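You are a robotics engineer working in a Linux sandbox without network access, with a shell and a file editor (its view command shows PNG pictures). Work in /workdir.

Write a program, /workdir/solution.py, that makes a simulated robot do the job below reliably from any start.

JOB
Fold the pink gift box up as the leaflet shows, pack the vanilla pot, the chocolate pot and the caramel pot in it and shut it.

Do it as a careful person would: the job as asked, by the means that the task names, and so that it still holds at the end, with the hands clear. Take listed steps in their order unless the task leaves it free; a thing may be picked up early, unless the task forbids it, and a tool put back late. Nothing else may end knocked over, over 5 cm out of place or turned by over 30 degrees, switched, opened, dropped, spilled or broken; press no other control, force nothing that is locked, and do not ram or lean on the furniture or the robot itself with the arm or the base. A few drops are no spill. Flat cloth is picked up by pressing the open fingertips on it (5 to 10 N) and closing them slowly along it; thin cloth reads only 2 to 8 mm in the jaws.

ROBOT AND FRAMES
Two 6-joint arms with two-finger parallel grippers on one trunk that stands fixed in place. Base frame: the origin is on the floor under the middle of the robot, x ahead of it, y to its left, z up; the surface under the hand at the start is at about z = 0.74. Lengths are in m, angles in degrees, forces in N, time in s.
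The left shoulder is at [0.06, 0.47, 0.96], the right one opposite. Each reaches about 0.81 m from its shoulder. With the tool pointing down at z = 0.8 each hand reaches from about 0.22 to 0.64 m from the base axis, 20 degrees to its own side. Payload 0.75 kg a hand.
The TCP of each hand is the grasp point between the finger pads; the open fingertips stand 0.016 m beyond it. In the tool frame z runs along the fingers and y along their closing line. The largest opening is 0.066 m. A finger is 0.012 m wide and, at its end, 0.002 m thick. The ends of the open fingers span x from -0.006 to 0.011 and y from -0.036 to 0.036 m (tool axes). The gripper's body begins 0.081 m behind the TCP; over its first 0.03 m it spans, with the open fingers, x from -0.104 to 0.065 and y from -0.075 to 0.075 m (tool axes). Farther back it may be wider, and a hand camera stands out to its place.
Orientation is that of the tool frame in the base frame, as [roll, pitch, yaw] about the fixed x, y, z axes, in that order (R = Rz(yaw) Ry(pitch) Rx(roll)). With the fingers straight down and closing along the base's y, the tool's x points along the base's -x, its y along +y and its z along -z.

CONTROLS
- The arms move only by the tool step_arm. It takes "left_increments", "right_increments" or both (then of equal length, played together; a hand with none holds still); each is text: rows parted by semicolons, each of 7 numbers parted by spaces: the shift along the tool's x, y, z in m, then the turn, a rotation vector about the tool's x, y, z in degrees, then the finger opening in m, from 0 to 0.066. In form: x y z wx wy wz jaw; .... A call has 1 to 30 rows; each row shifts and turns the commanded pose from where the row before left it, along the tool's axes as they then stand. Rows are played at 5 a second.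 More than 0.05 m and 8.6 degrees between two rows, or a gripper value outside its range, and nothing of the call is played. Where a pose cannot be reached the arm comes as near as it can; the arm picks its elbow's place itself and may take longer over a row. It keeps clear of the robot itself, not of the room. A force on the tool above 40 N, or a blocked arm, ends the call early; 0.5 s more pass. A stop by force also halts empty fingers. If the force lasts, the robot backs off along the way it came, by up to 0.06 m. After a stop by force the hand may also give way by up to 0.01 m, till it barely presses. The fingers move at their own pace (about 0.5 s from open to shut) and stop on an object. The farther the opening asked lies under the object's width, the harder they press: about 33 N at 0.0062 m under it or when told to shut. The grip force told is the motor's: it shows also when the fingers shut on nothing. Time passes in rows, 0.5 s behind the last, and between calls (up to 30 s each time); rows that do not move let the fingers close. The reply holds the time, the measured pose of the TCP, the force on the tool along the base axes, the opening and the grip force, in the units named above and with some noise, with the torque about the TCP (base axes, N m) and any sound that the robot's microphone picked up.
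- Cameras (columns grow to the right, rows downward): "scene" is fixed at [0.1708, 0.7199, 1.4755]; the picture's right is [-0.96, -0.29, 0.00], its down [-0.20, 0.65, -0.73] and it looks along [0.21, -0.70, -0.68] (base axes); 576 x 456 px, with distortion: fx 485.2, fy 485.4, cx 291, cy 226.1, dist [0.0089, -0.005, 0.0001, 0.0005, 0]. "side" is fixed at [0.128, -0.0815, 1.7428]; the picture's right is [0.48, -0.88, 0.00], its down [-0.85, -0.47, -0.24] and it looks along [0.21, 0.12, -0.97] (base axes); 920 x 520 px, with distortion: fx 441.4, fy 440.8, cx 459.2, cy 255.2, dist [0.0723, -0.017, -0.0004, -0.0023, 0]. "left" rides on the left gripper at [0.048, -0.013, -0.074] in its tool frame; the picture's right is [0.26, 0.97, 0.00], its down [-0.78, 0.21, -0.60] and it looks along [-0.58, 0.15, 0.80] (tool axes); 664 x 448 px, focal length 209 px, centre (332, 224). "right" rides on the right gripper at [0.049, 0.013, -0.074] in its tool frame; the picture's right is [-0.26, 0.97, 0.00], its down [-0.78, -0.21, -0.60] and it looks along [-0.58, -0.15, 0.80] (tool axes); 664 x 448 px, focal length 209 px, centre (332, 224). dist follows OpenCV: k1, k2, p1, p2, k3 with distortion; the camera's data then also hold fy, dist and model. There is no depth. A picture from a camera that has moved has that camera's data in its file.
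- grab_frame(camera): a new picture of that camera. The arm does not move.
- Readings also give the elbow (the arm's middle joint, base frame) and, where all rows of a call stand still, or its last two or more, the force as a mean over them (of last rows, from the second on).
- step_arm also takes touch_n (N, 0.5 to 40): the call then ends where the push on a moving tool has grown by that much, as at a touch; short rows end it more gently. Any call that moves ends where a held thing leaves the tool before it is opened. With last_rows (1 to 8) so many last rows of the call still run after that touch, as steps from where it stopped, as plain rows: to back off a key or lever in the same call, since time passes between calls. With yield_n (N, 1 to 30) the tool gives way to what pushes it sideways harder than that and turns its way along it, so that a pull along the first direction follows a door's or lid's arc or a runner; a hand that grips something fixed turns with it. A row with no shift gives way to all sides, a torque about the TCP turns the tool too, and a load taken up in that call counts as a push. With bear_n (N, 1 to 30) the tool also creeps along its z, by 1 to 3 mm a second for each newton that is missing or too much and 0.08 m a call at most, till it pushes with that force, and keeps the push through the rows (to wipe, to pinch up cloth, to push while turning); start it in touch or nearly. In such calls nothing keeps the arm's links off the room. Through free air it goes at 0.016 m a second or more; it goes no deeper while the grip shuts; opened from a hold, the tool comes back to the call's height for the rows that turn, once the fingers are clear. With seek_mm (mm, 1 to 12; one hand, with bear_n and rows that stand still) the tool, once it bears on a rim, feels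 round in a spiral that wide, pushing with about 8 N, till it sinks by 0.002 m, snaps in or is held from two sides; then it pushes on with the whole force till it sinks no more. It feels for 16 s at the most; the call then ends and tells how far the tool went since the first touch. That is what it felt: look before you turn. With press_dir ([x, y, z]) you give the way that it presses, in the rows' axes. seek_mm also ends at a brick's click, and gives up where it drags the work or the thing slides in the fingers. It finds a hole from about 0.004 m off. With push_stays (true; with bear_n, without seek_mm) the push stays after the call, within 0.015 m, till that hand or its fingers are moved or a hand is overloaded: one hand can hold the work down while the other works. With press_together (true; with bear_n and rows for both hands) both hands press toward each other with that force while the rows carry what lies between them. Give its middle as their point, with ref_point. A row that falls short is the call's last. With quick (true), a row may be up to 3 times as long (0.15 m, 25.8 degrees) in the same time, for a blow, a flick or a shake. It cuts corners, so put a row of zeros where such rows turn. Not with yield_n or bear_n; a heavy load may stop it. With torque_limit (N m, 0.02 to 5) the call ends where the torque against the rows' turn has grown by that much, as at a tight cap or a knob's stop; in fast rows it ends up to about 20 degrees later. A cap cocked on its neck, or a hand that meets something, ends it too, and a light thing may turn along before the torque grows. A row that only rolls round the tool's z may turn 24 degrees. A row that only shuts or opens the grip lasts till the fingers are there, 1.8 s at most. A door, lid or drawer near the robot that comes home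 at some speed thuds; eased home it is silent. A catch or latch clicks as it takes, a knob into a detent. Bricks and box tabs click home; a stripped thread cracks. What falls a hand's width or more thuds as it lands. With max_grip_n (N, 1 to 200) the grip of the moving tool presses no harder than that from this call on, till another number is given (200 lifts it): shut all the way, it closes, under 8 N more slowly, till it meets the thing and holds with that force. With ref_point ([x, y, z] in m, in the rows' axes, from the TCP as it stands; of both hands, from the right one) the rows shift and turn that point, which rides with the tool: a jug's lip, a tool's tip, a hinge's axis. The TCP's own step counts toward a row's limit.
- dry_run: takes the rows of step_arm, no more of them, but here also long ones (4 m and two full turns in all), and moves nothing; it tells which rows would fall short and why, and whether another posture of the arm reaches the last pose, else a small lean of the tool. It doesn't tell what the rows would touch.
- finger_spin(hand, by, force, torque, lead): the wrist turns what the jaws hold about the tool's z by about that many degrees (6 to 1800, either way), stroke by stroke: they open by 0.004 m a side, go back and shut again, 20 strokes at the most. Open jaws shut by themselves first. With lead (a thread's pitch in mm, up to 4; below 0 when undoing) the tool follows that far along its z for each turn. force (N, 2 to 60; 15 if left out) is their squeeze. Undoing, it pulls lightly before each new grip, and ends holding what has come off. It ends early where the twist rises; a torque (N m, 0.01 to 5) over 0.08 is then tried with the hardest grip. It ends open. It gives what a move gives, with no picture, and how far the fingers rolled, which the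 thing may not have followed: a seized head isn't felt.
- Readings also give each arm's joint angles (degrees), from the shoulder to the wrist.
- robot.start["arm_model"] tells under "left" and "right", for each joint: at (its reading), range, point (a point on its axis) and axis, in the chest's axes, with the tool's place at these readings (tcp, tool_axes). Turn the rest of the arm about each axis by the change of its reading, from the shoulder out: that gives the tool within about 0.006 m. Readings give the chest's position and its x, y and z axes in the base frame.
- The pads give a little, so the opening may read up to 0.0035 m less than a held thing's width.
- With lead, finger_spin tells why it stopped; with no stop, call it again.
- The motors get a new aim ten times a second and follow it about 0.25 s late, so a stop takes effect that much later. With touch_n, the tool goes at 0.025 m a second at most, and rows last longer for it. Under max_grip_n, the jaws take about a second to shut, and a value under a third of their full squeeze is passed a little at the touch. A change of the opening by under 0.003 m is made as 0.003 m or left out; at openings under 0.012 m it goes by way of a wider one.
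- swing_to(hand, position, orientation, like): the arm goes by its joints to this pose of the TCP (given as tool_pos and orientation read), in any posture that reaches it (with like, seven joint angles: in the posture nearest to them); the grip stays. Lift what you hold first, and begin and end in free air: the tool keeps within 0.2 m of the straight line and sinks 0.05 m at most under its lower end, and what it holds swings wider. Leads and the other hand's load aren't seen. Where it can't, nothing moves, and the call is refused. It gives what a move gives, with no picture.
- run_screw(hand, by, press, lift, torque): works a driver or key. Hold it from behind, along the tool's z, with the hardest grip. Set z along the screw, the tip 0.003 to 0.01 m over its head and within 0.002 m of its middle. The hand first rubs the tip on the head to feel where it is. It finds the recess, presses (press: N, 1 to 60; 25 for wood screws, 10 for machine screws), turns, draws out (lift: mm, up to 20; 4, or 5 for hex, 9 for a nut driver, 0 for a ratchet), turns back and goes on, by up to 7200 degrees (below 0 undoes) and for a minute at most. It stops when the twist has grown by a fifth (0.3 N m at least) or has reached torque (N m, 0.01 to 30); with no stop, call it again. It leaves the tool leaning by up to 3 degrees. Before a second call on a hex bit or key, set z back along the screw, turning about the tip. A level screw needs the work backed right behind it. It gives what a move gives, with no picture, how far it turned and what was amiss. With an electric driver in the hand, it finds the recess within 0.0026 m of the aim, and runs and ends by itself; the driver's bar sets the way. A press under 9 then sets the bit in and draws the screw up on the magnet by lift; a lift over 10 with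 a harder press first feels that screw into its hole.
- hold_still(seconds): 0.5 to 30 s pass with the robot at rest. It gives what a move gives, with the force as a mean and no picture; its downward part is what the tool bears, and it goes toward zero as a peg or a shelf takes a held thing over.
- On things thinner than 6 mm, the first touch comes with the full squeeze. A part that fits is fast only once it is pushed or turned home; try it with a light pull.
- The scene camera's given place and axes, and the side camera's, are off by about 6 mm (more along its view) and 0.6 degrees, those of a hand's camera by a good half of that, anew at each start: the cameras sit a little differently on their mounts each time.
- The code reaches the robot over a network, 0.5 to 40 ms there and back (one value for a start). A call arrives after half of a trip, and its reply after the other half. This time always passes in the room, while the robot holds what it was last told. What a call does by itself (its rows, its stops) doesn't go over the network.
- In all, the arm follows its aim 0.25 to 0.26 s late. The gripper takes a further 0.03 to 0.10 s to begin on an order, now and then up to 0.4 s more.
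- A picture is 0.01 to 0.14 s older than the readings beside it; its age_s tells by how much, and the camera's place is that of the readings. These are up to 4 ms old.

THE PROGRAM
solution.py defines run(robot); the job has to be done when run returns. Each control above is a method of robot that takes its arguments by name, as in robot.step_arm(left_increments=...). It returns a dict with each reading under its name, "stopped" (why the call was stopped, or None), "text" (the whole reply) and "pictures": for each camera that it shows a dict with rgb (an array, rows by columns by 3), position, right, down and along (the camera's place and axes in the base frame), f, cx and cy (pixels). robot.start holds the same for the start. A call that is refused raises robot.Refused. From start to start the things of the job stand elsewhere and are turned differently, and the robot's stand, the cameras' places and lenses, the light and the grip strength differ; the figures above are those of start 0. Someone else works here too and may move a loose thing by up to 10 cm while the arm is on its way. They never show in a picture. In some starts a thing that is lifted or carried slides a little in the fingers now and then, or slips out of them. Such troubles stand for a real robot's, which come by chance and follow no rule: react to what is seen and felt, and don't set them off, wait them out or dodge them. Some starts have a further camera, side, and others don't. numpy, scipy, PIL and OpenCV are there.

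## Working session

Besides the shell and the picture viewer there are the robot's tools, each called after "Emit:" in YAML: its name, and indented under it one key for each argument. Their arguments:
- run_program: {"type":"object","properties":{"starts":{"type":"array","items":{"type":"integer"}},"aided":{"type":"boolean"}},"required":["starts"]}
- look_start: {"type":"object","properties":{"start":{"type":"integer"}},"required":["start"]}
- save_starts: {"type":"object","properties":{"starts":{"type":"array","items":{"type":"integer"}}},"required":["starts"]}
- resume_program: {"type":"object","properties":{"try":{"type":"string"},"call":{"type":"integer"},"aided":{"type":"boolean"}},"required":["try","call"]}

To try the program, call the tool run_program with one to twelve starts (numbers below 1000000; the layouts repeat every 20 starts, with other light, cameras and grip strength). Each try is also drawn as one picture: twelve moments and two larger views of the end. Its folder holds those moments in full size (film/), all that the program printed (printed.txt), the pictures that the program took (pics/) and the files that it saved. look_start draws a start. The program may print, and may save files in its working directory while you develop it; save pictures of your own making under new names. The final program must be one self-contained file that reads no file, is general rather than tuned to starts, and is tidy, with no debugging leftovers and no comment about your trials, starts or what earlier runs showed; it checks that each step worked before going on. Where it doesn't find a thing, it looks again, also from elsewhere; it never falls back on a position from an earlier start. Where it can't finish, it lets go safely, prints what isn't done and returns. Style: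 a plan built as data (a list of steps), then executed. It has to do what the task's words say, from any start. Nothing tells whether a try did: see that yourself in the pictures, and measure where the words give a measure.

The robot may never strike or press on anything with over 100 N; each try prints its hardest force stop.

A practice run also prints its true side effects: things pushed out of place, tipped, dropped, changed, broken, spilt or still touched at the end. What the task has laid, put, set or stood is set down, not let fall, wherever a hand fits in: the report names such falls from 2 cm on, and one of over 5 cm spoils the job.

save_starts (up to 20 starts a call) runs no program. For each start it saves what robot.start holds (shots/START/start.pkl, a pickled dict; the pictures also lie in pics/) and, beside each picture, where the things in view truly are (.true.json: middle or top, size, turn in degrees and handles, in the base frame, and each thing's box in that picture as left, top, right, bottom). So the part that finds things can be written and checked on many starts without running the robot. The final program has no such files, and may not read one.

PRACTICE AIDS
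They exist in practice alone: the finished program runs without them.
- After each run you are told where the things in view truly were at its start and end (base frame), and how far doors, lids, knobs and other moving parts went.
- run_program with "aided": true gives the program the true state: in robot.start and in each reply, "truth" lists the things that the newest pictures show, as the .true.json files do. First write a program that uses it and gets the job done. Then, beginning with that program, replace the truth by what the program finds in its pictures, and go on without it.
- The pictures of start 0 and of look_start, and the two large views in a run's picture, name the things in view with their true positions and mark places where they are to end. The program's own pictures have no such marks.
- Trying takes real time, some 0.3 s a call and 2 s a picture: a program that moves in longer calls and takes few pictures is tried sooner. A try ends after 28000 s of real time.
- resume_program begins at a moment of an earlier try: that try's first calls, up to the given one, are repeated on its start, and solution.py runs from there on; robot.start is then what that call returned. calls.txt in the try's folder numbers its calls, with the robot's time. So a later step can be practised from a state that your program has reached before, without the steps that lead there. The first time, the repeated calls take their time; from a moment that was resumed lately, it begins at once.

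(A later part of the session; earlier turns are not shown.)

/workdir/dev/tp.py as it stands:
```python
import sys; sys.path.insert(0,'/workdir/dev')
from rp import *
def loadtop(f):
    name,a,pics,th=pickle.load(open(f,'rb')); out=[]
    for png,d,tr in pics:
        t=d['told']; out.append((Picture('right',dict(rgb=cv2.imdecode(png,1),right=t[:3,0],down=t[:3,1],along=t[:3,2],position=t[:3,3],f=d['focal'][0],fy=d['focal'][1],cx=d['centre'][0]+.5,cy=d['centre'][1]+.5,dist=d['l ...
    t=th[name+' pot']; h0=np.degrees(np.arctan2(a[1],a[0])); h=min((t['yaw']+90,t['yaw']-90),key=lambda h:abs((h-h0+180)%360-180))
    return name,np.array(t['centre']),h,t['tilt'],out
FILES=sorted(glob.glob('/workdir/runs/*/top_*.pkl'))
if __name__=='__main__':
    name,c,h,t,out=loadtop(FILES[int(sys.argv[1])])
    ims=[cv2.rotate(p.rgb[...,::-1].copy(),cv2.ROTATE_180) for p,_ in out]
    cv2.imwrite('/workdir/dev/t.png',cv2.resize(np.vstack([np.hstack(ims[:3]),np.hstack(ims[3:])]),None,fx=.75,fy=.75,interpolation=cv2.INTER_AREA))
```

```bash
cd /workdir; cat dev/top.py dev/lab.py dev/stub.py dev/tp5.py; cat dev/fk.py
```

```text
"""practice only: lay pots on their sides, to get pictures of toppled pots"""
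import sys; sys.path.insert(0,'/workdir/dev')
from lab import *
def leaning(way,lean,side): return axes_from(cos(lean)*W+sin(lean)*way,side*way)
def room(job,name,aim):
    pts=np.vstack([job.tracker.faces()]+[p+POT_SKIN for n,p in job.tracker.pots.items() if n!=name])
    return all(clearance(job.spot(aim.moved(w=w)).pose@inv(TIP),66*MM,pts)>2*MM for w in(-10,40)) and all(job.reaches(RIGHT,aim.moved(w=w)) for w in(0,90))
def topple(job,name,rng,inbox=False):
    hover_over(job,name); c=box_point(job,job.tracker.pots[name])-21.5*W
    for _ in range(3000):
        side=rng.choice([-1,1]); l=rng.choice([30,40,50,60]); b=rng.choice([10,20,30,40]); 
        if l+b<70 or l+b>90: continue
        h=rng.uniform(-50,50); way=np.array([cos(h),sin(h),0]); ax=leaning(way,l,side); g=Aim(c+10*ax[:,2],ax)
        if room(job,name,g): break
    else: raise Trouble('no grasp')
    for _ in range(3000):
        h=rng.uniform(0,360); a=np.array([cos(h),sin(h),0])
        p=np.array([rng.uniform(-60,70),rng.uniform(-20,20),0]) if inbox else box_point(job,[rng.uniform(.27,.52),rng.uniform(-.3,-.07),TABLE_Z])
        if min([norm((box_point(job,q)-p)[:2]) for n,q in job.tracker.pots.items() if n!=name])<68: continue
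        ax=leaning(a,b,-side); d=Aim(p+(33 if inbox else 41)*W+10*ax[:,2],ax)
        if room(job,name,d): break
    else: raise Trouble('no drop')
    job.travel(RIGHT,g.back(70).opened(66)); job.settle(RIGHT,g); job.go(RIGHT,*[g.opened(j) for j in(58,30,30,30,30,30)],max_grip_n=25)
    job.go(RIGHT,g.moved(w=90)); job.play({RIGHT:job.joint_path(RIGHT,[job.spot(d.moved(w=90))])[0]},free=True); job.glide(RIGHT,d.moved(w=20),step=12); job.go(RIGHT,d,step=5)
    job.go(RIGHT,*[d.opened(66)]*5); job.go(RIGHT,d.moved(w=90)); job.wait(2)
    job.tracker.pots[name]=apply(job.tracker.desk(),(p+50*W)*MM)
    return job.tracker.desk()[:3,:3]@a
def shots(job,name,a,tag):
    pics=[]; th={}
    for shift in ((0,0,0),(0,0,70),(-30,70,40),(60,20,70),(-60,0,100),(-200,0,60)):
        job.travel(RIGHT,job.parking(RIGHT).moved(*shift)); p=job.look(RIGHT); pics.append((cv2.imencode('.png',p.rgb)[1],{k:getattr(p,k) for k in('joints','jaws','told','focal','centre','lens')},pickle.dumps(job.tracker)))
    th=dict(job.robot.th); pickle.dump((name,a,pics,th),open(f'top_{tag}.pkl','wb'))
    t=th[name+' pot']; say('TOPPLED',name,np.round(np.array(t['centre'])*1000),t['yaw'],t['tilt'],'heading %.0f'%np.degrees(np.arctan2(a[1],a[0])))
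    job.tracker.pots[name]=np.array(t['centre'])+.025*W
def collect(job):
    seed=int(abs(job.robot.start['right_tool_pos'][0])*1e5+job.robot.start['pictures']['right']['rgb'].sum()%1000); rng=np.random.default_rng(seed)
    for i in range(3): carry_out(job,PLAN[i])
    job.park(LEFT); job.park(RIGHT)
    pickle.dump(job.tracker.pots,open('homes.pkl','wb'))
    for k,name in enumerate(rng.permutation(list(BERTHS))):
        try: a=topple(job,str(name),rng); shots(job,str(name),a,k)
        except Trouble as e: say('TROUBLE',e); let_go(job)
"""Debug harness: logs estimate against truth, marks step boundaries, resumes. The program itself never sees the truth."""
import sys,pickle,glob,time,traceback,os
sys.path.insert(0,'/workdir/src')
import p9_plan as P
from p9_plan import *
np.set_printoptions(suppress=True,linewidth=220,precision=1)
def tname(n): return n.replace('pink gift box ','').replace(' flap','').replace('wall top','top').replace('lid wing','wing').replace(' wall','')
def short(n): return {'front':'F','back':'B','lid':'L','tuck':'T'}.get(n) or ''.join(w[0] for w in n.split())
def overlay(tr,p):
    im=np.clip((p.rgb[...,::-1]/255.)**.8*255,0,255).astype(np.uint8).copy()
    if p.clear is None: p.clear=tr.clear_view(p)
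    e=cv2.Canny((p.clear*255).astype(np.uint8),50,100)>0; im[e]=(0,160,255)
    point,pixel,across,panel,on=tr.rims_in_view(p)
    for q,o in zip(pixel,on): cv2.circle(im,tuple(int(round(a*16)) for a in q),12,(255,255,0) if o else (0,255,0),-1,cv2.LINE_AA,4)
    return cv2.rotate(im,cv2.ROTATE_180) if p.camera in HANDS else im
class Spy:
    def __init__(s,robot): s.r=robot; s.start=robot.start; s.Refused=robot.Refused; s.n=0; s.th={}; s.shown={}; s.seen=[]; s.note(robot.start)
    def note(s,r):
        if 'truth' in r: s.seen=[]
        for t in r.get('truth',[]): n=tname(t['name']); s.th[n]=t; s.seen.append(n)
    def __getattr__(s,k):
        f=getattr(s.r,k)
        def g(**kw):
            try: r=f(**kw)
            except s.Refused as e: s.n+=1; say(s.n,'REFUSED',k,str(e)[:150]); raise
            s.n+=1; s.note(r)
            extra=[l for l in r['text'].split('\n') if not l.startswith(('clock','left','right','chest','stops so'))]
            if extra and k!='grab_frame': say(s.n,'TEXT',[e[:130] for e in extra])
            return r
        return g
    def news(s):
        out=[]; b=s.th.get('pink gift box')
        if b:
            v=np.r_[np.array(b['centre'])*1000,b['yaw'],b['tilt']]
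            if np.abs(v-s.shown.get('box',0)).max()>1.5: s.shown['box']=v; out.append('box %d,%d,%d %d t%d'%tuple(v.round()))
        for n in sorted(s.th):
            t=s.th[n]
            if 'now' in t and abs(t['now']-s.shown.get(n,0))>1.5: s.shown[n]=t['now']; out.append('%s=%.0f'%(short(n),t['now']))
            if n.endswith(' pot'):
                v=np.r_[np.array(t['centre'])*1000,t['tilt']]
                if np.abs(v-s.shown.get(n,0)).max()>2.5: s.shown[n]=v; out.append(n[:3]+' %d,%d,%d t%d'%tuple(v.round()))
        return ' '.join(out)
OUT=[None]
def say(*a): print(*a,file=OUT[0])
def caller():
    for f in traceback.extract_stack()[::-1]:
        if any(k in f.filename for k in('p5_','p6_','p7_','p8_','p9_')): return '%s:%d'%(f.name,f.lineno)
    return ''
class Lab(Worker):
    def play(s,paths,free=False,**kw):
        try: Worker.play(s,paths,free,**kw)
        finally:
            D=s.tracker.desk(); txt=[]
            for h in paths:
                a=s.arms[h]; g=inv(D)@s.tracker.tool(h,paths[h][-1][0])@TIP; t=inv(D)@s.tip(h); Q=np.degrees([p[0] for p in paths[h]])
                txt.append(h[0]+' %.0f,%.0f,%.0f'%tuple(g[:3,3]/MM)+' e%.1f,%.1f,%.1f'%tuple((t-g)[:3,3]/MM)+' j%.1f/%.0f'%(a.width/MM,a.grip)+(' F%.0f,%.0f,%.0f'%tuple(D[:3,:3].T@a.force) if a.push.any() else '')+(' q5=%.0f'%Q[:,4].min() if Q[:,4].min()<12 else '')+(' q3=%.0f'%Q[:,2].min() if Q[:,2].min()<27 else ''))
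            say(s.robot.n,caller(),*txt,'|',s.robot.news())
    def straight_path(s,*a,**k):
        path,miss=Worker.straight_path(s,*a,**k)
        if miss>.001: say('MISS %.1f'%(miss/MM),caller())
        return path,miss
    def picture(s,c):
        p=Worker.picture(s,c); p.n=s.robot.n; s.fresh.append(p); return p
    def look(s,*cams,folds=()):
        s.fresh=[]; pre=pickle.dumps(s.tracker); r=Worker.look(s,*cams,folds=folds); s.report(pre,folds); return r
    def report(s,pre=None,folds=None):
        tr=s.tracker; th=s.robot.th; txt=[]
        for p in s.fresh: cv2.imwrite('ov_%03d_%s.jpg'%(p.n,p.camera),overlay(tr,p)); txt.append('%s %d/%d'%(p.camera[0],p.matches[:,1].sum(),len(p.matches)))
        if pre: pickle.dump((pre,folds,[(p.camera,cv2.imencode('.png',p.rgb)[1],{k:getattr(p,k) for k in('joints','jaws','told','focal','centre','lens')}) for p in s.fresh],{n:th[n] for n in s.robot.seen}),open('look_%03d.pkl'%s.robot.n,'wb'))
        if 'pink gift box' in th:
            b=th['pink gift box']; txt.append('err %.0f,%.0f,%.1f'%(*((tr.x[:2]-b['centre'][:2])/MM),np.degrees(tr.x[5])-b['yaw']))
            txt+=['%s %.0f%s(%.0f)'%(short(n),tr.angle(n),'!!' if abs(tr.angle(n)-th[n]['now'])>7 else '',th[n]['now']) for n in INDEX if n in th and n!='floor' and (n in (folds or ()) or (n in s.robot.seen and abs(tr.angle(n)-th[n]['now'])>4))]
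        else: txt+=['box %.0f,%.0f,%.0f'%(*(tr.x[:2]/MM),np.degrees(tr.x[5]))]+['%s %.0f'%(short(n),tr.angle(n)) for n in folds or ()]
        say(s.robot.n,'look',caller(),*txt,'|',s.robot.news()); s.fresh=[]
def main(robot,resume=None,last=None,first=None,extra=None):
    OUT[0]=open('out.txt','w',buffering=1); spy=Spy(robot); states={}; Lab.fresh=[]; P.print=lambda *a:(say('>>',*a),print(*a))
    if resume:
        states=pickle.load(open(glob.glob(f'/workdir/runs/{resume[0]}*/states.pkl')[0],'rb')); st,th,k=pickle.loads(states[resume[1]])
        job=Lab.__new__(Lab); job.__dict__.update(st); job.tracker.__dict__.setdefault('loose',BROAD.copy()); job.packed=set(job.packed); job.robot=spy; job.reply=robot.start; spy.n=resume[1]; spy.th={**th,**spy.th}; states={c:v for c,v in states.items() if c<=resume[1]}
    else: job=Lab(spy); k=0
    if first is not None: k=first
    if extra: return extra(job)
    for i in range(k,len(PLAN) if last is None else last+1):
        step=PLAN[i]; states[spy.n]=pickle.dumps(({a:v for a,v in job.__dict__.items() if a not in('robot','reply','fresh')},spy.th,i)); pickle.dump(states,open('states.pkl','wb'))
        say('== STEP',i,step.text,'@',spy.n,time.strftime('%M:%S'))
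        try: ok=carry_out(job,step)
        except Exception: say(traceback.format_exc()); return
        if job.fresh: job.report()
        if step.action in(find_pots,pack_pot): say('pots',*[n[:3]+' %.0f,%.0f,%.0f'%tuple((p-spy.th[n+' pot']['centre'])/MM-(0,0,21.5)) for n,p in job.tracker.pots.items() if n+' pot' in spy.th])
        if not ok: say('== FAILED',i,step.text); let_go(job); return
    states[spy.n]=pickle.dumps(({a:v for a,v in job.__dict__.items() if a not in('robot','reply','fresh')},spy.th,i+1)); pickle.dump(states,open('states.pkl','wb'))
    say('== END @',spy.n,time.strftime('%M:%S'))
import sys; sys.path.insert(0,'/workdir/dev')
import lab
def run(robot): lab.main(robot)
from tp import *
from multiprocessing import Pool
AX=[(h,0) for h in range(0,180,20)]+[(0,90)]
def one(f):
    name,c,h,t,out=loadtop(f); views=[]
    for p,tr in out:
        p.clear=tr.clear_view(p,[q for n,q in tr.pots.items() if n!=name]); views.append((p,tr.eye(p)))
    t0=time.time(); F=search_pot(views,np.arange(.2,.6,.005),np.arange(-.36,.2,.005),AX); s,b=F[0]
    far=[r[0] for r in F if norm(r[1][:2]-b[:2])>.03]+[0]
    g=np.r_[c,h,0]; vs=sorted(views,key=lambda v:-outline_fit([v],g[None],2)[0])[:2]; g=refine_guess(vs,g)[1]
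    return '%s %-9s t%3d s=%.2f 2nd=%.2f err %s head %.0f rise %.0f %.0fs groove %s'%(f[-17:-4],name,t,s,far[0],np.round((b[:3]-c)/MM),(b[3]-h+90)%180-90,b[4],time.time()-t0,' '.join('%.3f'%groove_fit(vs,g+(0,0,0,k,0)) for k in(0,180,90,270)))
if __name__=='__main__':
    with Pool() as p:
        for r in p.imap(one,FILES): print(r)
"""kinematic dry run of the plan: Python errors, reach, clearances"""
from rp import *
import lab,p7_pots,p5_skills,p6_ends
lab.OUT[0]=sys.stdout
st=pickle.load(open('/workdir/runs/090_start2/states.pkl','rb'))
class Fk(Worker):
    n=0; rows=0
    def play(s,paths,free=False,**kw):
        s.n+=1; N=max(map(len,paths.values())); s.rows+=N; worst=(1,0); gap={h:1 for h in paths}; txt=[]
        for i in range(N):
            for h,p in paths.items():
                q,j,f=p[min(i,len(p)-1)]; a=s.arms[h]; a.joints=a.aim=q; a.jaw=j; a.push=f; a.width=max(j,s.thick)
            T={h:s.tracker.tool(h,s.arms[h].joints) for h in HANDS}
            for h in paths:
                o=OTHER[h]; pts=apply(T[o],np.vstack([(p[:,None]+p).reshape(-1,3)/2 for p in hand_parts(s.arms[o].width)]))
                z=T[h].copy(); z[2,3]+=1; worst=min(worst,(clearance(z,s.arms[h].width,pts+(0,0,1)),i))
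                if not s.engaged[h]: gap[h]=min(gap[h],clearance(T[h],s.arms[h].width,s.tracker.faces()))
        for h in paths:
            Q=np.degrees([p[0] for p in paths[h]])
            if Q[:,4].min()<10: txt.append(h[0]+' q5=%.0f'%Q[:,4].min())
            if Q[:,2].min()<26: txt.append(h[0]+' q3=%.0f'%Q[:,2].min())
            if np.abs(Q[:,[3,5]]).max()>168: txt.append(h[0]+' q46=%.0f'%np.abs(Q[:,[3,5]]).max())
            if gap[h]<.005: txt.append(h[0]+' gap=%.0f'%(gap[h]/MM))
        if worst[0]<.012: txt.append('hands/base %.0f'%(worst[0]/MM))
        if txt: print('  ',caller(),N,*txt)
    thick=.001
    def straight_path(s,*a,**k):
        path,miss=Worker.straight_path(s,*a,**k)
        if miss>.001: print('   MISS %.1f'%(miss/MM),caller())
        return path,miss
    def wait(s,t): s.n+=1
    def anchor(s,h): print('   anchor',caller())
    def squeeze(s,h,j,**k): s.arms[h].jaw=j*MM; s.arms[h].width=.06
    def width(s,h):
        c=caller()
        if c.startswith('pry'): return 58
        if c.startswith('roll_over'): return 6
        if c.startswith(('grip','carry','move')) and s.engaged[h]=='pot': return 48
        return s.arms[h].width/MM
    def look(s,*c,folds=()):
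        s.n+=len(c)
        for n in folds: s.tracker.expect(n,folds[n],2)
def fake(call,first,last,shift=(0,0,0),pots=None,verbose=True):
    d,th,k=pickle.loads(st[call]); job=Fk.__new__(Fk); job.__dict__.update(d); job.tracker.loose=BROAD.copy(); job.tracker.x[:2]=np.add(FOLDING_PLACE,np.multiply(shift[:2],MM)); job.tracker.x[5]=np.radians(-90+shift[2])
    if pots: job.tracker.pots={n:np.r_[p,CAP_HEIGHTS[0]] for n,p in zip(POTS,pots)}
    job.packed=set(); p7_pots.sight_pots=lambda job,n,r=0:set(BERTHS); Tracker.caps_in=lambda *a:[]
    sd=p6_ends.__dict__.setdefault('_rs',p6_ends.press_strip)
    def rs(job,*a): sd(job,*a); job.clicks+=1
    p6_ends.press_strip=rs
    for i in range(first,last+1):
        step=PLAN[i]; print('STEP',i,step.text,job.n,job.rows)
        try: step.action(job,*step.arguments)
        except Trouble as e: print('   TROUBLE',e,[f.name+':%d'%f.lineno for f in traceback.extract_tb(e.__traceback__)][1:3])
    print('end',job.n,job.rows); return job
if __name__=='__main__':
    fake(6,int(sys.argv[1]),int(sys.argv[2]),tuple(map(float,sys.argv[3:6])) or (0,0,0))
```

```bash
cd /workdir; cat src/p2_vision.py
```

```text
from p1_model import *


# ---------------------------------------------------------------- seeing

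class Picture:
    """One camera picture, with the arms' state at that moment."""

    def __init__(self, camera, data, joints, jaws):
        self.camera, self.rgb, self.joints, self.jaws = camera, data["rgb"], joints, jaws
        axes = Rotation.from_matrix(np.c_[data["right"], data["down"], data["along"]]).as_matrix()
        self.told = frame(data["position"], axes)
        self.focal = np.array([data["f"], data.get("fy", data["f"])])
        self.centre = np.array([data["cx"], data["cy"]]) - 0.5
        self.lens = data.get("dist", np.zeros(5))
        self.size = np.array(self.rgb.shape[1::-1])
        red, green, blue = cv2.split(np.log(cv2.GaussianBlur(self.rgb.astype(np.float32), (0, 0), 0.7) + 8))
        self.light = (red + green + blue) / 3
        self.hue = cv2.merge([red - green, blue - green])
        self.pink = self.pinkness()
        self.colour = cv2.merge([self.light, red - green, blue - green])
        self.clear, self.matches = None, np.zeros((0, 2), int)

    def pinkness(self):
        """0 to 1 for each pixel, scaled to the card's colour in this picture."""
        magenta, blue = self.hue.sum(2), self.hue[..., 1]
        sure = (magenta > 0.25) & (blue > 0.03) & (self.hue[..., 0] > 0.1) & (self.light > 4.2)
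        level = np.median(magenta[sure]) if sure.sum() > 200 else 0.45
        return np.clip((magenta + 0.1) / (0.85 * level + 0.1), 0, 1).astype(np.float32)

    def project(self, pose, points):
        local = apply(inv(pose), points)
        depth = local[..., 2]
        x, y = np.moveaxis(np.clip(local[..., :2] / np.maximum(depth, 1e-3)[..., None], -30, 30), -1, 0)
        k1, k2, p1, p2, _ = self.lens
        r2 = np.minimum(x * x + y * y, 2.5)
        gain = 1 + k1 * r2 + k2 * r2 * r2
        bent = np.stack([x * gain + 2 * p1 * x * y + p2 * (r2 + 2 * x * x),
                         y * gain + 2 * p2 * x * y + p1 * (r2 + 2 * y * y)], -1)
        return bent * self.focal + self.centre, depth

    def ray(self, pose, pixels):
        matrix = np.array([[self.focal[0], 0, self.centre[0]], [0, self.focal[1], self.centre[1]], [0, 0, 1]])
        flat = cv2.undistortPoints(np.array(pixels, float).reshape(-1, 1, 2), matrix, np.array(self.lens, float))
        return np.c_[flat[:, 0], np.ones(len(flat))] @ pose[:3, :3].T

    def fill(self, mask, pose, points, value=1):
        """Paint the convex hull of the points, cut off in front of the lens."""
        depth = apply(inv(pose), points)[:, 2] - 0.008
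        ahead, behind = depth > 0, depth <= 0
        if ahead.any():
            share = depth[ahead][:, None] / (depth[ahead][:, None] - depth[behind])
            cuts = points[ahead][:, None] + share[..., None] * (points[behind] - points[ahead][:, None])
            pixels = self.project(pose, np.vstack([points[ahead], cuts.reshape(-1, 3)]))[0]
            cv2.fillConvexPoly(mask, cv2.convexHull(np.round(pixels).astype(np.int32)), value)


def sample(image, pixels, outside=0.0):
    pixels = np.asarray(pixels, np.float32)
    shape = pixels.shape[:-1]
    pixels = pixels.reshape(shape[0], -1, 2)
    values = cv2.remap(image, pixels, None, cv2.INTER_LINEAR, borderMode=cv2.BORDER_CONSTANT, borderValue=outside)
    return values.reshape(shape + image.shape[2:])


def strongest(score, offsets, window):
    """Sub-pixel place and height of the best peak in each row, near ones preferred."""
    rows = np.arange(len(score))[:, None]
    near = np.exp(-0.5 * (offsets / (0.7 * window[:, None])) ** 2) * (np.abs(offsets) <= window[:, None])
    best = (score * near).argmax(1)[:, None]
    around = np.clip(best + np.arange(-3, 4), 0, len(offsets) - 1)
    peak = score[rows, around].max(1)
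    weight = np.maximum(score[rows, around] - 0.5 * peak[:, None], 0) + 1e-9
    return (weight * offsets[around]).sum(1) / weight.sum(1), peak


class Fit(namedtuple("Fit", "score match belief found")):
    """A belief fitted to pictures, with the share of the outline that they show, and each border point's panel and fate."""

    def shows(self, name):
        """The share of the borders that this fold carries which are found; nan if few are in view."""
        own = self.found[CARRIES[INDEX[name], self.found[:, 0]], 1]
        return own.mean() if len(own) >= 20 else np.nan


Cap = namedtuple("Cap", "score place colour")


class Tracker:
    """One Gaussian estimate of the box's place and folds, the joints' offsets and the cameras' mounts."""
    BOX, FOLDS = np.arange(6), np.arange(6, 22)
    OFFSETS = {"left": np.arange(22, 28), "right": np.arange(28, 34)}
    PLAY = {"left": np.arange(34, 40), "right": np.arange(40, 46)}
    MOUNT = {name: np.arange(46, 52) + 6 * i for i, name in enumerate(("left", "right", "scene", "side"))}
    PLAY_SPREAD = np.r_[[0.6 * MM] * 3, np.radians([0.15] * 3)]
    LEAST_MATCH = 0.68

    def __init__(self, chains):
        self.chains, self.pots, self.loose = chains, {}, BROAD.copy()
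        self.x, spread = np.zeros(70), np.full(70, 1e-4)
        self.x[2], spread[2] = TABLE_Z, 1 * MM
        for hand in HANDS:
            spread[self.OFFSETS[hand]] = np.radians([0.9, 0.6, 0.9, 1.8, 2.0, 2.0])
            spread[self.PLAY[hand]] = self.PLAY_SPREAD
            spread[self.MOUNT[hand]] = np.r_[[3.5 * MM] * 3, np.radians([0.25] * 3)]
        for name in ("scene", "side"):
            spread[self.MOUNT[name]] = np.r_[5 * MM, 5 * MM, 12 * MM, np.radians([0.5] * 3)]
        self.cov = np.diag(spread ** 2)

    # ---- what is believed

    def box(self):
        return frame(self.x[:3], turn((0, 0, self.x[5])) @ turn((self.x[3], self.x[4], 0)))

    def desk(self):
        """The box's frame as it would lie flat on the table."""
        return frame(self.x[:3], turn((0, 0, self.x[5])))

    def poses(self):
        return panel_poses(self.box(), self.x[self.FOLDS])

    def faces(self):
        return folded(self.poses(), FACE_POINT, FACE_PANEL)

    def angle(self, name):
        return np.degrees(self.x[5 + INDEX[name]])

    def tool(self, hand, joints):
        return self.chains[hand].forward(joints + self.x[self.OFFSETS[hand]])[0] @ nudge(self.x[self.PLAY[hand]])

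    def eye(self, picture):
        name = picture.camera
        if name not in HANDS:
            return picture.told @ nudge(self.x[self.MOUNT[name]])
        mount = inv(self.chains[name].forward(picture.joints[name])[0]) @ picture.told
        return self.tool(name, picture.joints[name]) @ mount @ nudge(self.x[self.MOUNT[name]])

    # ---- changing the belief by hand

    def belief(self):
        return self.x.copy(), self.cov.copy()

    def believe(self, belief):
        self.x, self.cov = (part.copy() for part in belief)

    def reset(self, indices, spread, values=None):
        self.cov[indices, :] = self.cov[:, indices] = 0
        self.cov[indices, indices] = np.square(spread)
        if values is not None:
            self.x[indices] = values

    def expect(self, name, angle, spread):
        self.reset(5 + INDEX[name], np.radians(spread), np.radians(angle))

    def lock(self, name, angle):
        self.expect(name, angle, 0.7)
        self.loose[INDEX[name] - 1] = False

    def bent_folds(self):
        return [p.name for p, loose in zip(PANELS[1:], self.loose) if loose and abs(self.angle(p.name)) > 8]

    def loosen(self, shift):
        """The box may have slid by about that much (m), and its loose folds may have crept."""
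        self.cov[[0, 1, 5], [0, 1, 5]] += np.square([shift, shift, shift / 0.12])
        creep = np.where(np.abs(self.x[self.FOLDS]) > np.radians(8), 1.5, 0.6) * self.loose
        self.cov[self.FOLDS, self.FOLDS] += np.radians(creep) ** 2

    # ---- measuring

    def clear_view(self, picture, pots=()):
        """1 where neither an arm nor one of these pots can be in the picture."""
        eye, mask = self.eye(picture), np.zeros(picture.size[::-1], np.uint8)
        for hand in HANDS:
            tool, parts = self.tool(hand, picture.joints[hand]), hand_parts(picture.jaws[hand])
            for part in parts[:5] if hand == picture.camera else parts:
                picture.fill(mask, eye, apply(tool, part))
            if hand != picture.camera:
                points = self.chains[hand].forward(picture.joints[hand] + self.x[self.OFFSETS[hand]])[1]
                cube = lattice(*[(-0.033, 0.033)] * 3)
                for a, b in ((1, 2), (2, 4), (4, 5)):
                    picture.fill(mask, eye, np.vstack([points[a] + cube, points[b] + cube]))
        for cap in pots:
            picture.fill(mask, eye, cap + POT_SKIN)
        return (1 - cv2.dilate(mask, np.ones((7, 7), np.uint8))).astype(np.float32)

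    def rims_in_view(self, picture, only=None):
        """The visible border points: place, pixel, way across the edge, panel, and whether card lies behind."""
        eye, poses = self.eye(picture), self.poses()
        keep = np.ones(len(RIM_PANEL), bool) if only is None else only[RIM_PANEL]
        panel, joined, pose = RIM_PANEL[keep], RIM_JOINED[keep], poses[RIM_PANEL[keep]]
        point = folded(poses, RIM_POINT[keep], panel)
        out, normal = np.einsum("nij,nj->ni", pose[:, :3, :3], RIM_OUT[keep]), pose[:, :3, 2]
        sight = unit(eye[:3, 3] - point)
        facing = (sight * normal).sum(1)
        other = poses[joined][:, :3, 2]
        flat = (joined >= 0) & ((normal * other).sum(1) > np.cos(np.radians(25)))
        hollow = (joined >= 0) & (facing > 0) & ((sight * other).sum(1) > 0)
        hits = ray_hits(poses, eye[:3, 3], point - out * MM)
        hits[panel, np.arange(len(panel))] = np.inf
        point = point + np.sign(facing)[:, None] * normal * CARD / 2
        pixel, depth = picture.project(eye, point)
        along = unit(picture.project(eye, point + np.cross(out, normal) * MM)[0] - pixel)
        across = np.c_[along[:, 1], -along[:, 0]]
        across *= np.sign(((picture.project(eye, point + out * MM)[0] - pixel) * across).sum(1))[:, None]
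        seen = (~flat & ~hollow & (hits.min(0) > 1) & (np.abs(facing) > 0.05) & (depth > 0.02)
                & (np.abs(pixel - picture.size / 2) < picture.size / 2 - 3).all(1))
        point, pixel, across, panel, depth = (a[seen] for a in (point, pixel, across, panel, depth))
        if not seen.any():
            return point, pixel, across, panel, np.zeros(0, bool)
        beyond = eye[:3, 3] + picture.ray(eye, pixel + 3 * across) * depth[:, None]
        return point, pixel, across, panel, np.isfinite(ray_hits(poses, eye[:3, 3], beyond).min(0))

    @staticmethod
    def edge_scores(picture, pixel, across, on_card, offsets):
        """How much each place along each search line looks like a border of the card."""
        step = offsets[1] - offsets[0]
        gap = int(round(2.5 / step))
        wide = offsets[0] + step * (np.arange(len(offsets) + gap) - gap / 2)
        line = pixel[:, None] + wide[None, :, None] * across[:, None]
        side = np.c_[across[:, 1], -across[:, 0]][:, None] * 1.5
        pink, light = (sum(sample(image, line + k * side) for k in (-1, 0, 1)) / 3
                       for image in (picture.pink, picture.light))
        free = sample(picture.clear, line) > 0.99
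        usable = free[:, gap:] & free[:, :-gap]
        colour = np.maximum(pink[:, :-gap] - pink[:, gap:], 0)
        shade = np.abs(light[:, :-gap] - light[:, gap:]) * (pink[:, :-gap] > 0.55)
        return np.where(on_card[:, None], np.tanh(shade * 5), colour) * usable, usable

    @staticmethod
    def leverage(picture, eye, point, across):
        """Rows that turn a twist of the point into its shift in pixels across the edge."""
        pixel = picture.project(eye, point)[0]
        slope = np.stack([((picture.project(eye, point + d * 1e-5)[0] - pixel) * across).sum(1) / 1e-5
                          for d in np.eye(3)], 1)
        return np.c_[np.cross(point, slope), slope]

    def box_rows(self, picture, point, across, panel):
        name, eye, poses = picture.camera, self.eye(picture), self.poses()
        lever = self.leverage(picture, eye, point, across)
        rows = np.zeros((len(point), len(self.x)))
        rows[:, :3] = lever[:, 3:]
        rows[:, 3:6] = lever @ twists_of(self.desk())[3:].T
        for i, fold in enumerate(PANELS[1:], 1):
            axis = poses[i][:3, :3] @ fold.axis
            rows[:, 5 + i] = lever @ np.r_[axis, np.cross(apply(poses[i], fold.pivot), axis)] * CARRIES[i, panel]
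        rows[:, self.MOUNT[name]] = -lever @ twists_of(eye).T
        if name in HANDS:
            tool, points, axes = self.chains[name].forward(picture.joints[name] + self.x[self.OFFSETS[name]])
            rows[:, self.OFFSETS[name]] = -lever @ np.c_[axes, np.cross(points, axes)].T
            rows[:, self.PLAY[name]] = -lever @ twists_of(tool).T
        return rows

    def window(self, rows, cov, widest):
        return np.clip(2.5 * np.sqrt(((rows @ cov) * rows).sum(1)), 3, widest)

    def measure_box(self, picture, cov, widest):
        point, pixel, across, panel, on_card = self.rims_in_view(picture)
        if not len(point):
            return np.zeros((0, len(self.x))), np.zeros(0), np.zeros(0), np.zeros(0)
        rows = self.box_rows(picture, point, across, panel)
        window = self.window(rows, cov, widest)
        offsets = np.arange(-np.ceil(window.max()), np.ceil(window.max()) + 0.1, 0.5)
        score, usable = self.edge_scores(picture, pixel, across, on_card, offsets)
        shift, peak = strongest(score, offsets, window)
        weight = (peak > 0.25) * np.where(on_card, 0.5, 1.0) * np.minimum(peak * 2, 1)
        picture.matches = np.c_[panel, (weight > 0) & (np.abs(shift) < 2)][usable[:, len(offsets) // 2] & ~on_card]
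        return rows, shift, weight, window

    def measure_fingers(self, picture, cov, widest):
        """The fingers' own edges tell how the hand's camera sits on its mount."""
        hand = picture.camera
        eye, tool = self.eye(picture), self.tool(hand, picture.joints[hand])
        share = np.linspace(0, 1, 10)[:, None]
        jaw = np.array([0, picture.jaws[hand] / 2, 0])
        parts = [(((a + share * (b - a)) + jaw) * (1, s, 1), np.tile((b - a) * (1, s, 1), (10, 1)),
                  np.tile((jaw + (2 * MM, 4 * MM, -8 * MM)) * (1, s, 1), (10, 1)))
                 for a, b in FINGER_EDGES for s in (-1, 1)]
        point, along, core = (np.vstack(column) for column in zip(*parts))
        pixel = picture.project(eye, apply(tool, point))[0]
        along = unit(picture.project(eye, apply(tool, point + along * 0.01))[0] - pixel)
        across = np.c_[along[:, 1], -along[:, 0]]
        across *= np.sign(((pixel - picture.project(eye, apply(tool, core))[0]) * across).sum(1))[:, None]
        rows = np.zeros((len(point), len(self.x)))
        rows[:, self.MOUNT[hand]] = -self.leverage(picture, eye, apply(tool, point), across) @ twists_of(eye).T
        window = self.window(rows, cov, widest)
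        offsets = np.arange(-np.ceil(window.max()), np.ceil(window.max()) + 0.1, 0.5)
        red = cv2.GaussianBlur(picture.rgb[..., 0].astype(np.float32), (0, 0), 0.6)
        inner, outer = (sample(red, pixel[:, None] + (offsets + d)[None, :, None] * across[:, None]) for d in (-1, 1))
        shift, peak = strongest(np.maximum(outer - inner, 0), offsets, window)
        return rows, shift, (peak > 25) * 2.0, window

    def fit(self, pictures, measure, widths):
        """Iterated, outlier-proof update of the belief from the edges that measure finds."""
        prior, cov = self.x.copy(), self.cov.copy()
        scale = np.sqrt(np.diag(cov))
        known = inv(cov / np.outer(scale, scale))
        for widest in widths:
            rows, shift, weight, window = (np.concatenate(c) for c in zip(*(measure(p, cov, widest) for p in pictures)))
            rows, change = rows * scale, np.zeros(len(scale))
            for tightness in (1.0, 0.7, 0.45, 0.3, 0.3, 0.3):
                slack = np.maximum(window * tightness, 0.8)
                trust = weight / (1 + ((shift - rows @ change) / slack) ** 2) ** 2 / (4 * slack ** 2)
                total = known + rows.T @ (rows * trust[:, None])
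                change = np.linalg.solve(total, rows.T @ (trust * shift) - known @ ((self.x - prior) / scale))
            self.x = self.x + change * scale
        self.cov = inv(total) * np.outer(scale, scale)
        self.cov = (self.cov + self.cov.T) / 2

    def seat_camera(self, picture):
        self.fit([picture], self.measure_fingers, (20, 10, 5, 3, 3))

    def update(self, pictures, widest=30):
        """Fit the belief to the pictures. Gives the share of the box's outline that is where it is believed."""
        for picture in pictures:
            if picture.camera in HANDS:
                self.reset(self.PLAY[picture.camera], self.PLAY_SPREAD, 0)
            picture.clear = self.clear_view(picture, self.pots.values())
        widths = [w for w in (45, 45, 30, 30, 20, 20, 12, 12, 7, 5, 3, 3, 3) if w <= widest]
        self.fit(pictures, self.measure_box, widths)
        matches = np.concatenate([picture.matches[:, 1] for picture in pictures])
        return (matches.sum() + 8) / (len(matches) + 8)

    # ---- searching

    def search_box(self, pictures, cell=5 * MM, layer=15 * MM):
        """Put the box, folded as believed, where on the table it covers the most pink."""
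        shape = apply(inv(self.desk()), self.faces())[::3]
        xs, ys, rim = np.arange(-0.12, 0.86, cell), np.arange(-0.5, 0.72, cell), 60
        zs = TABLE_Z + np.arange(0, shape[:, 2].max() + layer, layer)
        points = lattice(xs, ys, zs).reshape(len(xs), len(ys), len(zs), 3)
        worth = sum(sample((2 * p.pink - 1.1) * self.clear_view(p), p.project(self.eye(p), points)[0]) for p in pictures)
        worth, found = np.ascontiguousarray(np.moveaxis(worth, 2, 0)), []
        for yaw in np.radians(np.arange(-180, 1, 3)):
            cells = np.round(shape @ turn(yaw * W).T / (cell, cell, layer)).astype(int)
            cover = sum(worth[max(k, 0), rim + i:i - rim, rim + j:j - rim] for i, j, k in cells)
            i, j = np.unravel_index(cover.argmax(), cover.shape)
            found.append((cover.max(), xs[rim + i], ys[rim + j], yaw))
        self.reset([0, 1, 5], [10 * MM, 10 * MM, np.radians(3)], max(found)[1:])

    def search_wrist(self, picture):
        """Set a hand's wrist offsets to where its camera sees pink inside the box's outline and none outside."""
        wrist, clear, free = self.OFFSETS[picture.camera][3:], self.clear_view(picture), RIM_JOINED < 0
        sides = [folded(self.poses(), RIM_POINT[free] + gap * RIM_OUT[free], RIM_PANEL[free]) for gap in (-7 * MM, 7 * MM)]

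        def worth(offsets):
            self.x[wrist] = np.radians(offsets)
            pixels = picture.project(self.eye(picture), np.array(sides))[0]
            return np.subtract(*sample(picture.pink, pixels)) @ sample(clear, pixels).min(0) - offsets @ offsets / 4

        self.x[wrist] = np.radians(max(lattice(*[np.arange(-7.5, 8, 1.5)] * 3), key=worth))

    def agreement(self, picture):
        """How well the belief fits the picture: borders that are there, less card that is not."""
        pixel, depth = picture.project(self.eye(picture), self.faces())
        missing = (sample(picture.pink, pixel) < 0.4) * sample(picture.clear, pixel)
        score = -0.5 * missing[depth > 0.02].sum()
        _, pixel, across, _, on_card = self.rims_in_view(picture)
        if len(pixel):
            edges, usable = self.edge_scores(picture, pixel, across, on_card, np.arange(-2, 2.1, 0.5))
            score += ((edges.max(1) - 0.3) * usable.all(1)).sum()
        return score

    def locate(self, pictures, likely, former):
        """Update the belief after work on some folds. Each lies at its likely angle or, if that doesn't fit,
        is sought from there to its former ones."""
        start = self.belief()

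        def trial(angles):
            self.believe(start)
            for name, angle in angles.items():
                self.expect(name, angle, 5)
            match = self.update(pictures)
            odds = sum(3 * np.log(1 + ((self.angle(name) - angle) / 8) ** 2) for name, angle in likely.items())
            found = np.concatenate([picture.matches for picture in pictures])
            return Fit(sum(map(self.agreement, pictures)) - odds, match, self.belief(), found)

        best = trial(likely)
        for name in sorted(likely, key=INDEX.get):
            own = best.found[best.found[:, 0] == INDEX[name], 1]
            if len(own) < 12 or own.mean() < 0.85 or best.match < 0.8:
                self.believe(best.belief)
                angles, span = {other: self.angle(other) for other in likely}, np.r_[former[name], likely[name]]
                others = [trial({**angles, name: angle}) for angle in ramp(span.min() - 20, span.max() + 12, 13)]
                best = max([best] + others, key=lambda fit: fit.score)
        self.believe(best.belief)
        return best

    def strays(self, fit):
        return [p.name for p, loose in zip(PANELS[1:], self.loose) if loose and fit.shows(p.name) < 0.2]

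    def relocate(self, pictures, likely, former):
        """Like locate, for a box that is not as believed: search the whole table, then each stray fold's whole range.
        What is found that way counts only if it fits well."""
        before = self.belief()
        best = self.locate(pictures, likely, former)
        for guess, other in [(likely, former), (former, likely)][:(best.match < self.LEAST_MATCH) * (1 + bool(likely))]:
            self.believe(before)
            for name, angle in guess.items():
                self.expect(name, angle, 5)
            self.search_box(pictures)
            fit = self.locate(pictures, guess, other)
            if fit.score > best.score and fit.shows("floor") > 0.5 and fit.found[:, 1].sum() > 60:
                best = fit
        for name in self.strays(best):
            if best.shows(name) < 0.2:
                self.believe(best.belief)
                fit = self.locate(pictures, {name: self.angle(name)}, {name: (-75 if name == "lid" else 0, 95)})
                if fit.score > best.score and fit.shows(name) > 0.55:
                    best = fit
        self.believe(best.belief)
        return best

    def caps_in(self, picture, middle, reach, least):
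        """Pot caps around a point and at its height: round edges with a smooth inside."""
        steps = np.arange(-reach - 0.03, reach + 0.03, MM)
        points = middle + lattice(steps, steps, [0]).reshape(len(steps), len(steps), 3)
        pixel, depth = picture.project(self.eye(picture), points)
        colour = cv2.GaussianBlur(sample(picture.colour, pixel), (0, 0), 0.8)
        clear = sample(self.clear_view(picture), pixel) * (depth > 0.02)
        down, right = np.gradient(colour, axis=(0, 1))
        power = (down ** 2 + right ** 2).sum(2)
        edge = ((down + 1j * right) ** 2).sum(2) / (power + 0.015 ** 2) * clear
        offset = np.arange(-28, 29)[:, None] + 1j * np.arange(-28, 29)
        ring, disc = np.exp(-(np.abs(offset) - CAP_RADIUS / MM) ** 2), np.abs(offset) < 20

        def gather(image, kernel):
            return fftconvolve(image, kernel / np.abs(kernel).sum(), "same").real

        rim = gather(edge, ring * np.exp(-2j * np.angle(offset))) / np.maximum(gather(clear, ring), 0.75)
        score = (rim - gather(np.where(clear > 0.5, power / (power + 0.06 ** 2), 0.3), disc)) * clear
        peaks = (score > least) & (score == cv2.dilate(score, np.ones((25, 25))))
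        peaks &= np.abs(points - middle).max(2) <= reach
        own = cv2.blur(colour, (15, 15))
        return [Cap(score[i, j], points[i, j], own[i, j]) for i, j in np.argwhere(peaks)]
```

```bash
cd /workdir; cat src/p8_lid.py; cd dev; python3 fk.py 2 27 2>&1 | tail -70
```

```text
from p7_pots import *


# ---------------------------------------------------------------- the lid

def lid_frame(angle):
    """The lid's hinge, the way along the lid from it, and its inner side."""
    return np.array([0, 51, 56.55]), W * cos(angle) - V * sin(angle), -W * sin(angle) - V * cos(angle)


def wing_frame(hand, lid, angle):
    """A point on a wing's hinge, the way out along the wing, and its outer side."""
    foot, along, inner = lid_frame(lid)
    out = SIDE[hand] * U
    return foot + 97.5 * out + 67 * along, out * cos(angle) + inner * sin(angle), out * sin(angle) - inner * cos(angle)


def fold_wings(job):
    """Pinch both wings and fold first one, then the other well past square."""
    def aim(hand, lid, angle):
        point, out, _ = wing_frame(hand, lid, angle)
        return Aim(point + 29 * out, axes_from(cos(35) * lid_frame(lid)[1] + sin(35) * out, out), 0)

    def present(hand):
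        return aim(hand, job.angle("lid"), job.angle(hand + " wing"))

    for hand in HANDS:
        job.approach(hand, present(hand).back(60).opened(66))
    job.engaged = dict.fromkeys(HANDS, "pinch")
    for length in (30, 0, 0):
        job.both({hand: [present(hand).back(length).opened(40)] for hand in HANDS}, free=True)
    job.pinch(HANDS, present)
    state = job.angle("lid"), job.angle("left wing"), job.angle("right wing")
    for goal in ((-17, 55, 55), (-12, 115, 55), (-12, 55, 55), (-12, 55, 115), (-17, 68, 68)):
        job.both({hand: [aim(hand, angles[0], angles[1 + i]) for angles in ramp(state, goal, 5)]
                  for i, hand in enumerate(HANDS)})
        state = goal
        if max(goal) > 90:
            job.wait(6)
    job.both({hand: [aim(hand, -17, 68).opened(jaw).back(length) for jaw, length in ((10, 0), (30, 0), (30, 60), (66, 70))]
              for hand in HANDS})
    job.engaged = dict.fromkeys(HANDS)
    job.look(*HANDS, folds={"lid": -24, "left wing": 68, "right wing": 68})


def fold_tuck(job):
    """Pinch the tuck flap and fold it well past square, leaning the lid back to keep within the wrist's range."""
    def aim(lid, angle):
        foot, along, _ = lid_frame(lid)
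        out = lid_frame(lid + angle)[1]
        return Aim(foot + 99.2 * along - 50 * U + 39 * out, axes_from(out - U, U), 0)

    job.park(RIGHT)
    job.approach(LEFT, aim(job.angle("lid"), job.angle("tuck")).back(60).opened(66))
    lid, start = job.angle("lid"), job.angle("tuck")
    job.engaged[LEFT] = "pinch"
    job.settle(LEFT, aim(lid, start).back(30).opened(40), aim(lid, start).opened(40))
    job.pinch([LEFT], lambda _: aim(lid, start))
    job.go(LEFT, *[aim(np.interp(angle, [0, 45, 112], [lid, lid - 10, -70]), angle) for angle in ramp(start, 112, 5)])
    job.wait(6)
    job.go(LEFT, *[aim(*both) for both in ramp((-70, 112), (-33, 65), 5)])
    job.withdraw(LEFT, 55)
    job.tracker.loosen(3 * MM)
    job.inspect(LEFT, lid=-33, tuck=64)


def behind_lid(lid, twist):
    """The left hand with one fingertip behind the lid; with less twist the other one comes in on the wing."""
    foot, along, inner = lid_frame(lid)
    axes = tool_axes(90 - twist, -35, 6)
    return Aim(foot + 60 * along - 2.5 * inner - 82 * U - 21 * jaw_line(axes, V), axes, 42)


def enter_wings(job, end=50):
    """Swing the lid forward with both wings pressed in, till they are inside the end walls. The left hand stays."""
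    def on_wing(lid, angle, gap=0):
        point, out, outer = wing_frame(RIGHT, lid, angle)
        return Aim(point + 34 * out + (3 + gap) * outer, tool_axes(0, 36, 8), 0)

    job.park(RIGHT)
    upright = behind_lid(0, 65)
    job.approach(LEFT, upright.moved(-50, 110, 45).opened(66))
    job.glide(LEFT, upright.moved(0, 110, -6))
    job.engaged[LEFT] = "lid"
    job.glide(LEFT, upright.moved(0, 30, -6), behind_lid(5, 65), step=8)
    job.tracker.expect("lid", max(job.angle("lid"), 0), 5)
    job.approach(RIGHT, on_wing(5, 68, 20).back(50).opened(66))
    job.engaged[RIGHT] = "push"
    job.glide(RIGHT, on_wing(5, 68, 10))
    state = 5, 65, 60
    for goal in ((8, 25, 100), (20, 25, 100), (35, 25, 100), (end, 42, 85)):
        states = ramp(state, goal, 4)
        job.both({LEFT: [behind_lid(lid, twist) for lid, twist, _ in states],
                  RIGHT: [on_wing(lid, wing) for lid, _, wing in states]}, free=True)
        state = goal
    job.go(RIGHT, on_wing(end, 85, 20), on_wing(end, 85, 40).moved(w=70).opened(66))
    job.engaged[RIGHT] = None
    job.look(RIGHT, "scene", folds={"lid": end - 6, "left wing": 88, "right wing": 88})


def tucked_in(job):
    """Inside the front wall the tuck flap hangs about straight down; outside it springs out."""
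    return job.angle("lid") > 62 and job.angle("lid") + job.angle("tuck") > 162


def enter_tuck(job, end=72):
    """Squeeze lid and tuck flap together between the fingertips, and lower them till the flap is inside the front wall."""
    def aim(lid, angle):
        foot, along, inner = lid_frame(lid)
        _, out, under = lid_frame(lid + angle)
        corner = foot + 99.2 * along + 22 * U
        on_lid, on_flap = corner - 36 * along - 0.75 * inner, corner + np.interp(lid, [56, 72], [27, 22]) * out - 0.75 * under
        return Aim((on_lid + on_flap) / 2, axes_from(cos(10) * np.cross(U, unit(on_lid - on_flap)) + sin(10) * U, U),
                   norm(on_lid - on_flap))

    def by_lid_finger(lid, jaw):
        foot, along, inner = lid_frame(lid)
        axes = tool_axes(90, 10, np.interp(jaw, [46, 66], [-14, -7]))
        return Aim(foot + 22 * U + 63 * along - 0.75 * inner - jaw / 2 * jaw_line(axes, V), axes, jaw)

    if tucked_in(job):
        return
    if job.engaged[LEFT] != "lid" and job.angle("lid") < 40:
        enter_wings(job)
    job.approach(RIGHT, aim(50, job.angle("tuck")).back(60).opened(66))
    start = job.angle("tuck")
    job.glide(RIGHT, aim(50, start).back(15).opened(66))
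    job.engaged[RIGHT] = "lid"
    job.glide(RIGHT, aim(50, start).opened(66), aim(50, start))
    job.park(LEFT)
    state = 50, start
    for goal in ((50, 85), (50, 102), (50, 119), (56, 119), (64, 117), (end, 113), (end, 113)):
        job.feel_way(RIGHT, *[aim(*both) for both in ramp(state, goal, 4)])
        state = goal
    job.glide(RIGHT, by_lid_finger(end, 46), by_lid_finger(end, 56), by_lid_finger(end, 66))
    job.glide(RIGHT, *[by_lid_finger(lid, 66) for lid in ramp(end, 82, 3)])
    job.inspect(RIGHT, lid=78, tuck=99)
    if not tucked_in(job):
        raise Trouble("the tuck flap is not inside the front wall")


def press_lid(job):
    """Press the lid's front edge down flush with the walls."""
    def aim(lid):
        foot, along, inner = lid_frame(lid)
        return Aim(foot + 15 * U + 87 * along - 1.5 * inner, tool_axes(90, 10, -3), 0)

    enter_tuck(job)
    start = min(job.angle("lid") - 6, 80)
    job.travel(RIGHT, aim(start).moved(w=35))
    job.engaged[RIGHT] = "push"
    job.feel_way(RIGHT, *[aim(lid) for lid in (start, *ramp(start, 86, 2))], step=6)
    job.go(RIGHT, aim(88.5).pushing(1), aim(90).pushing(3), *[aim(90.6).pushing(5)] * 10, step=2)
    job.withdraw(RIGHT, 80)
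    for hand in HANDS:
        job.park(hand)
    job.wait(SET_SECONDS)
    job.look(*HANDS, "scene", folds={"lid": 90, "tuck": 90})
    if not tucked_in(job):
        raise Trouble("the lid has not stayed in")
STEP 2 slide the blank between the hands 0 0
STEP 3 start the front wall 6 13
STEP 4 raise the front wall 21 134
   fold_front:126 7 hands/base 12
   fold_front:128 2 hands/base 12
   fold_front:129 1 hands/base 12
   fold_front:132 45 hands/base 4
   fold_front:134 14 hands/base 4
STEP 5 start the left wing 32 212
STEP 6 start the left end 44 301
STEP 7 start the right end 56 393
   pry:79 9 r gap=-11
STEP 8 lift the back wall 70 519
   raise_back:156 2 l gap=4
STEP 9 raise the back wall 84 661
   crease_back:180 9 r gap=-4
   crease_back:184 8 l gap=-8
STEP 10 fold in the left back ear 98 785
STEP 11 fold in the left front ear 114 878
STEP 12 fold in the right back ear 127 927
   fold_ear:208 9 r gap=-4
STEP 13 fold in the right front ear 145 1039
STEP 14 stand the front wall upright 158 1089
   stand_wall:232 9 l gap=-0
   stand_wall:232 45 hands/base 11
   stand_wall:235 4 hands/base 11
   stand_wall:236 6 hands/base 11
   stand_wall:246 7 l gap=1
STEP 15 raise the right end wall 171 1188
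STEP 16 lock the right end wall 191 1312
   lock_end:140 8 l gap=1
   TROUBLE the tab has not clicked ['lock_end:142', 'rs:48']
STEP 17 raise the left end wall 230 1569
   raise_end:57 9 l gap=-1
STEP 18 lock the left end wall 248 1663
   lock_end:140 9 r gap=-10
   TROUBLE the tab has not clicked ['lock_end:142', 'rs:48']
STEP 19 slide the box to the pots 286 1908
STEP 20 pack the vanilla pot 286 1908
   hover_over:148 9 r gap=-1
STEP 21 pack the chocolate pot 302 2019
STEP 22 pack the caramel pot 316 2089
STEP 23 fold the lid's wings 330 2162
STEP 24 fold the tuck flap 348 2269
   fold_tuck:62 6 l gap=2
STEP 25 put the wings inside the end walls 360 2356
STEP 26 put the tuck flap inside the front wall 374 2425
   enter_tuck:130 7 l gap=1
   enter_tuck:137 7 r gap=-7
STEP 27 press the lid shut 392 2504
   press_lid:154 7 r gap=-3
end 401 2559
```

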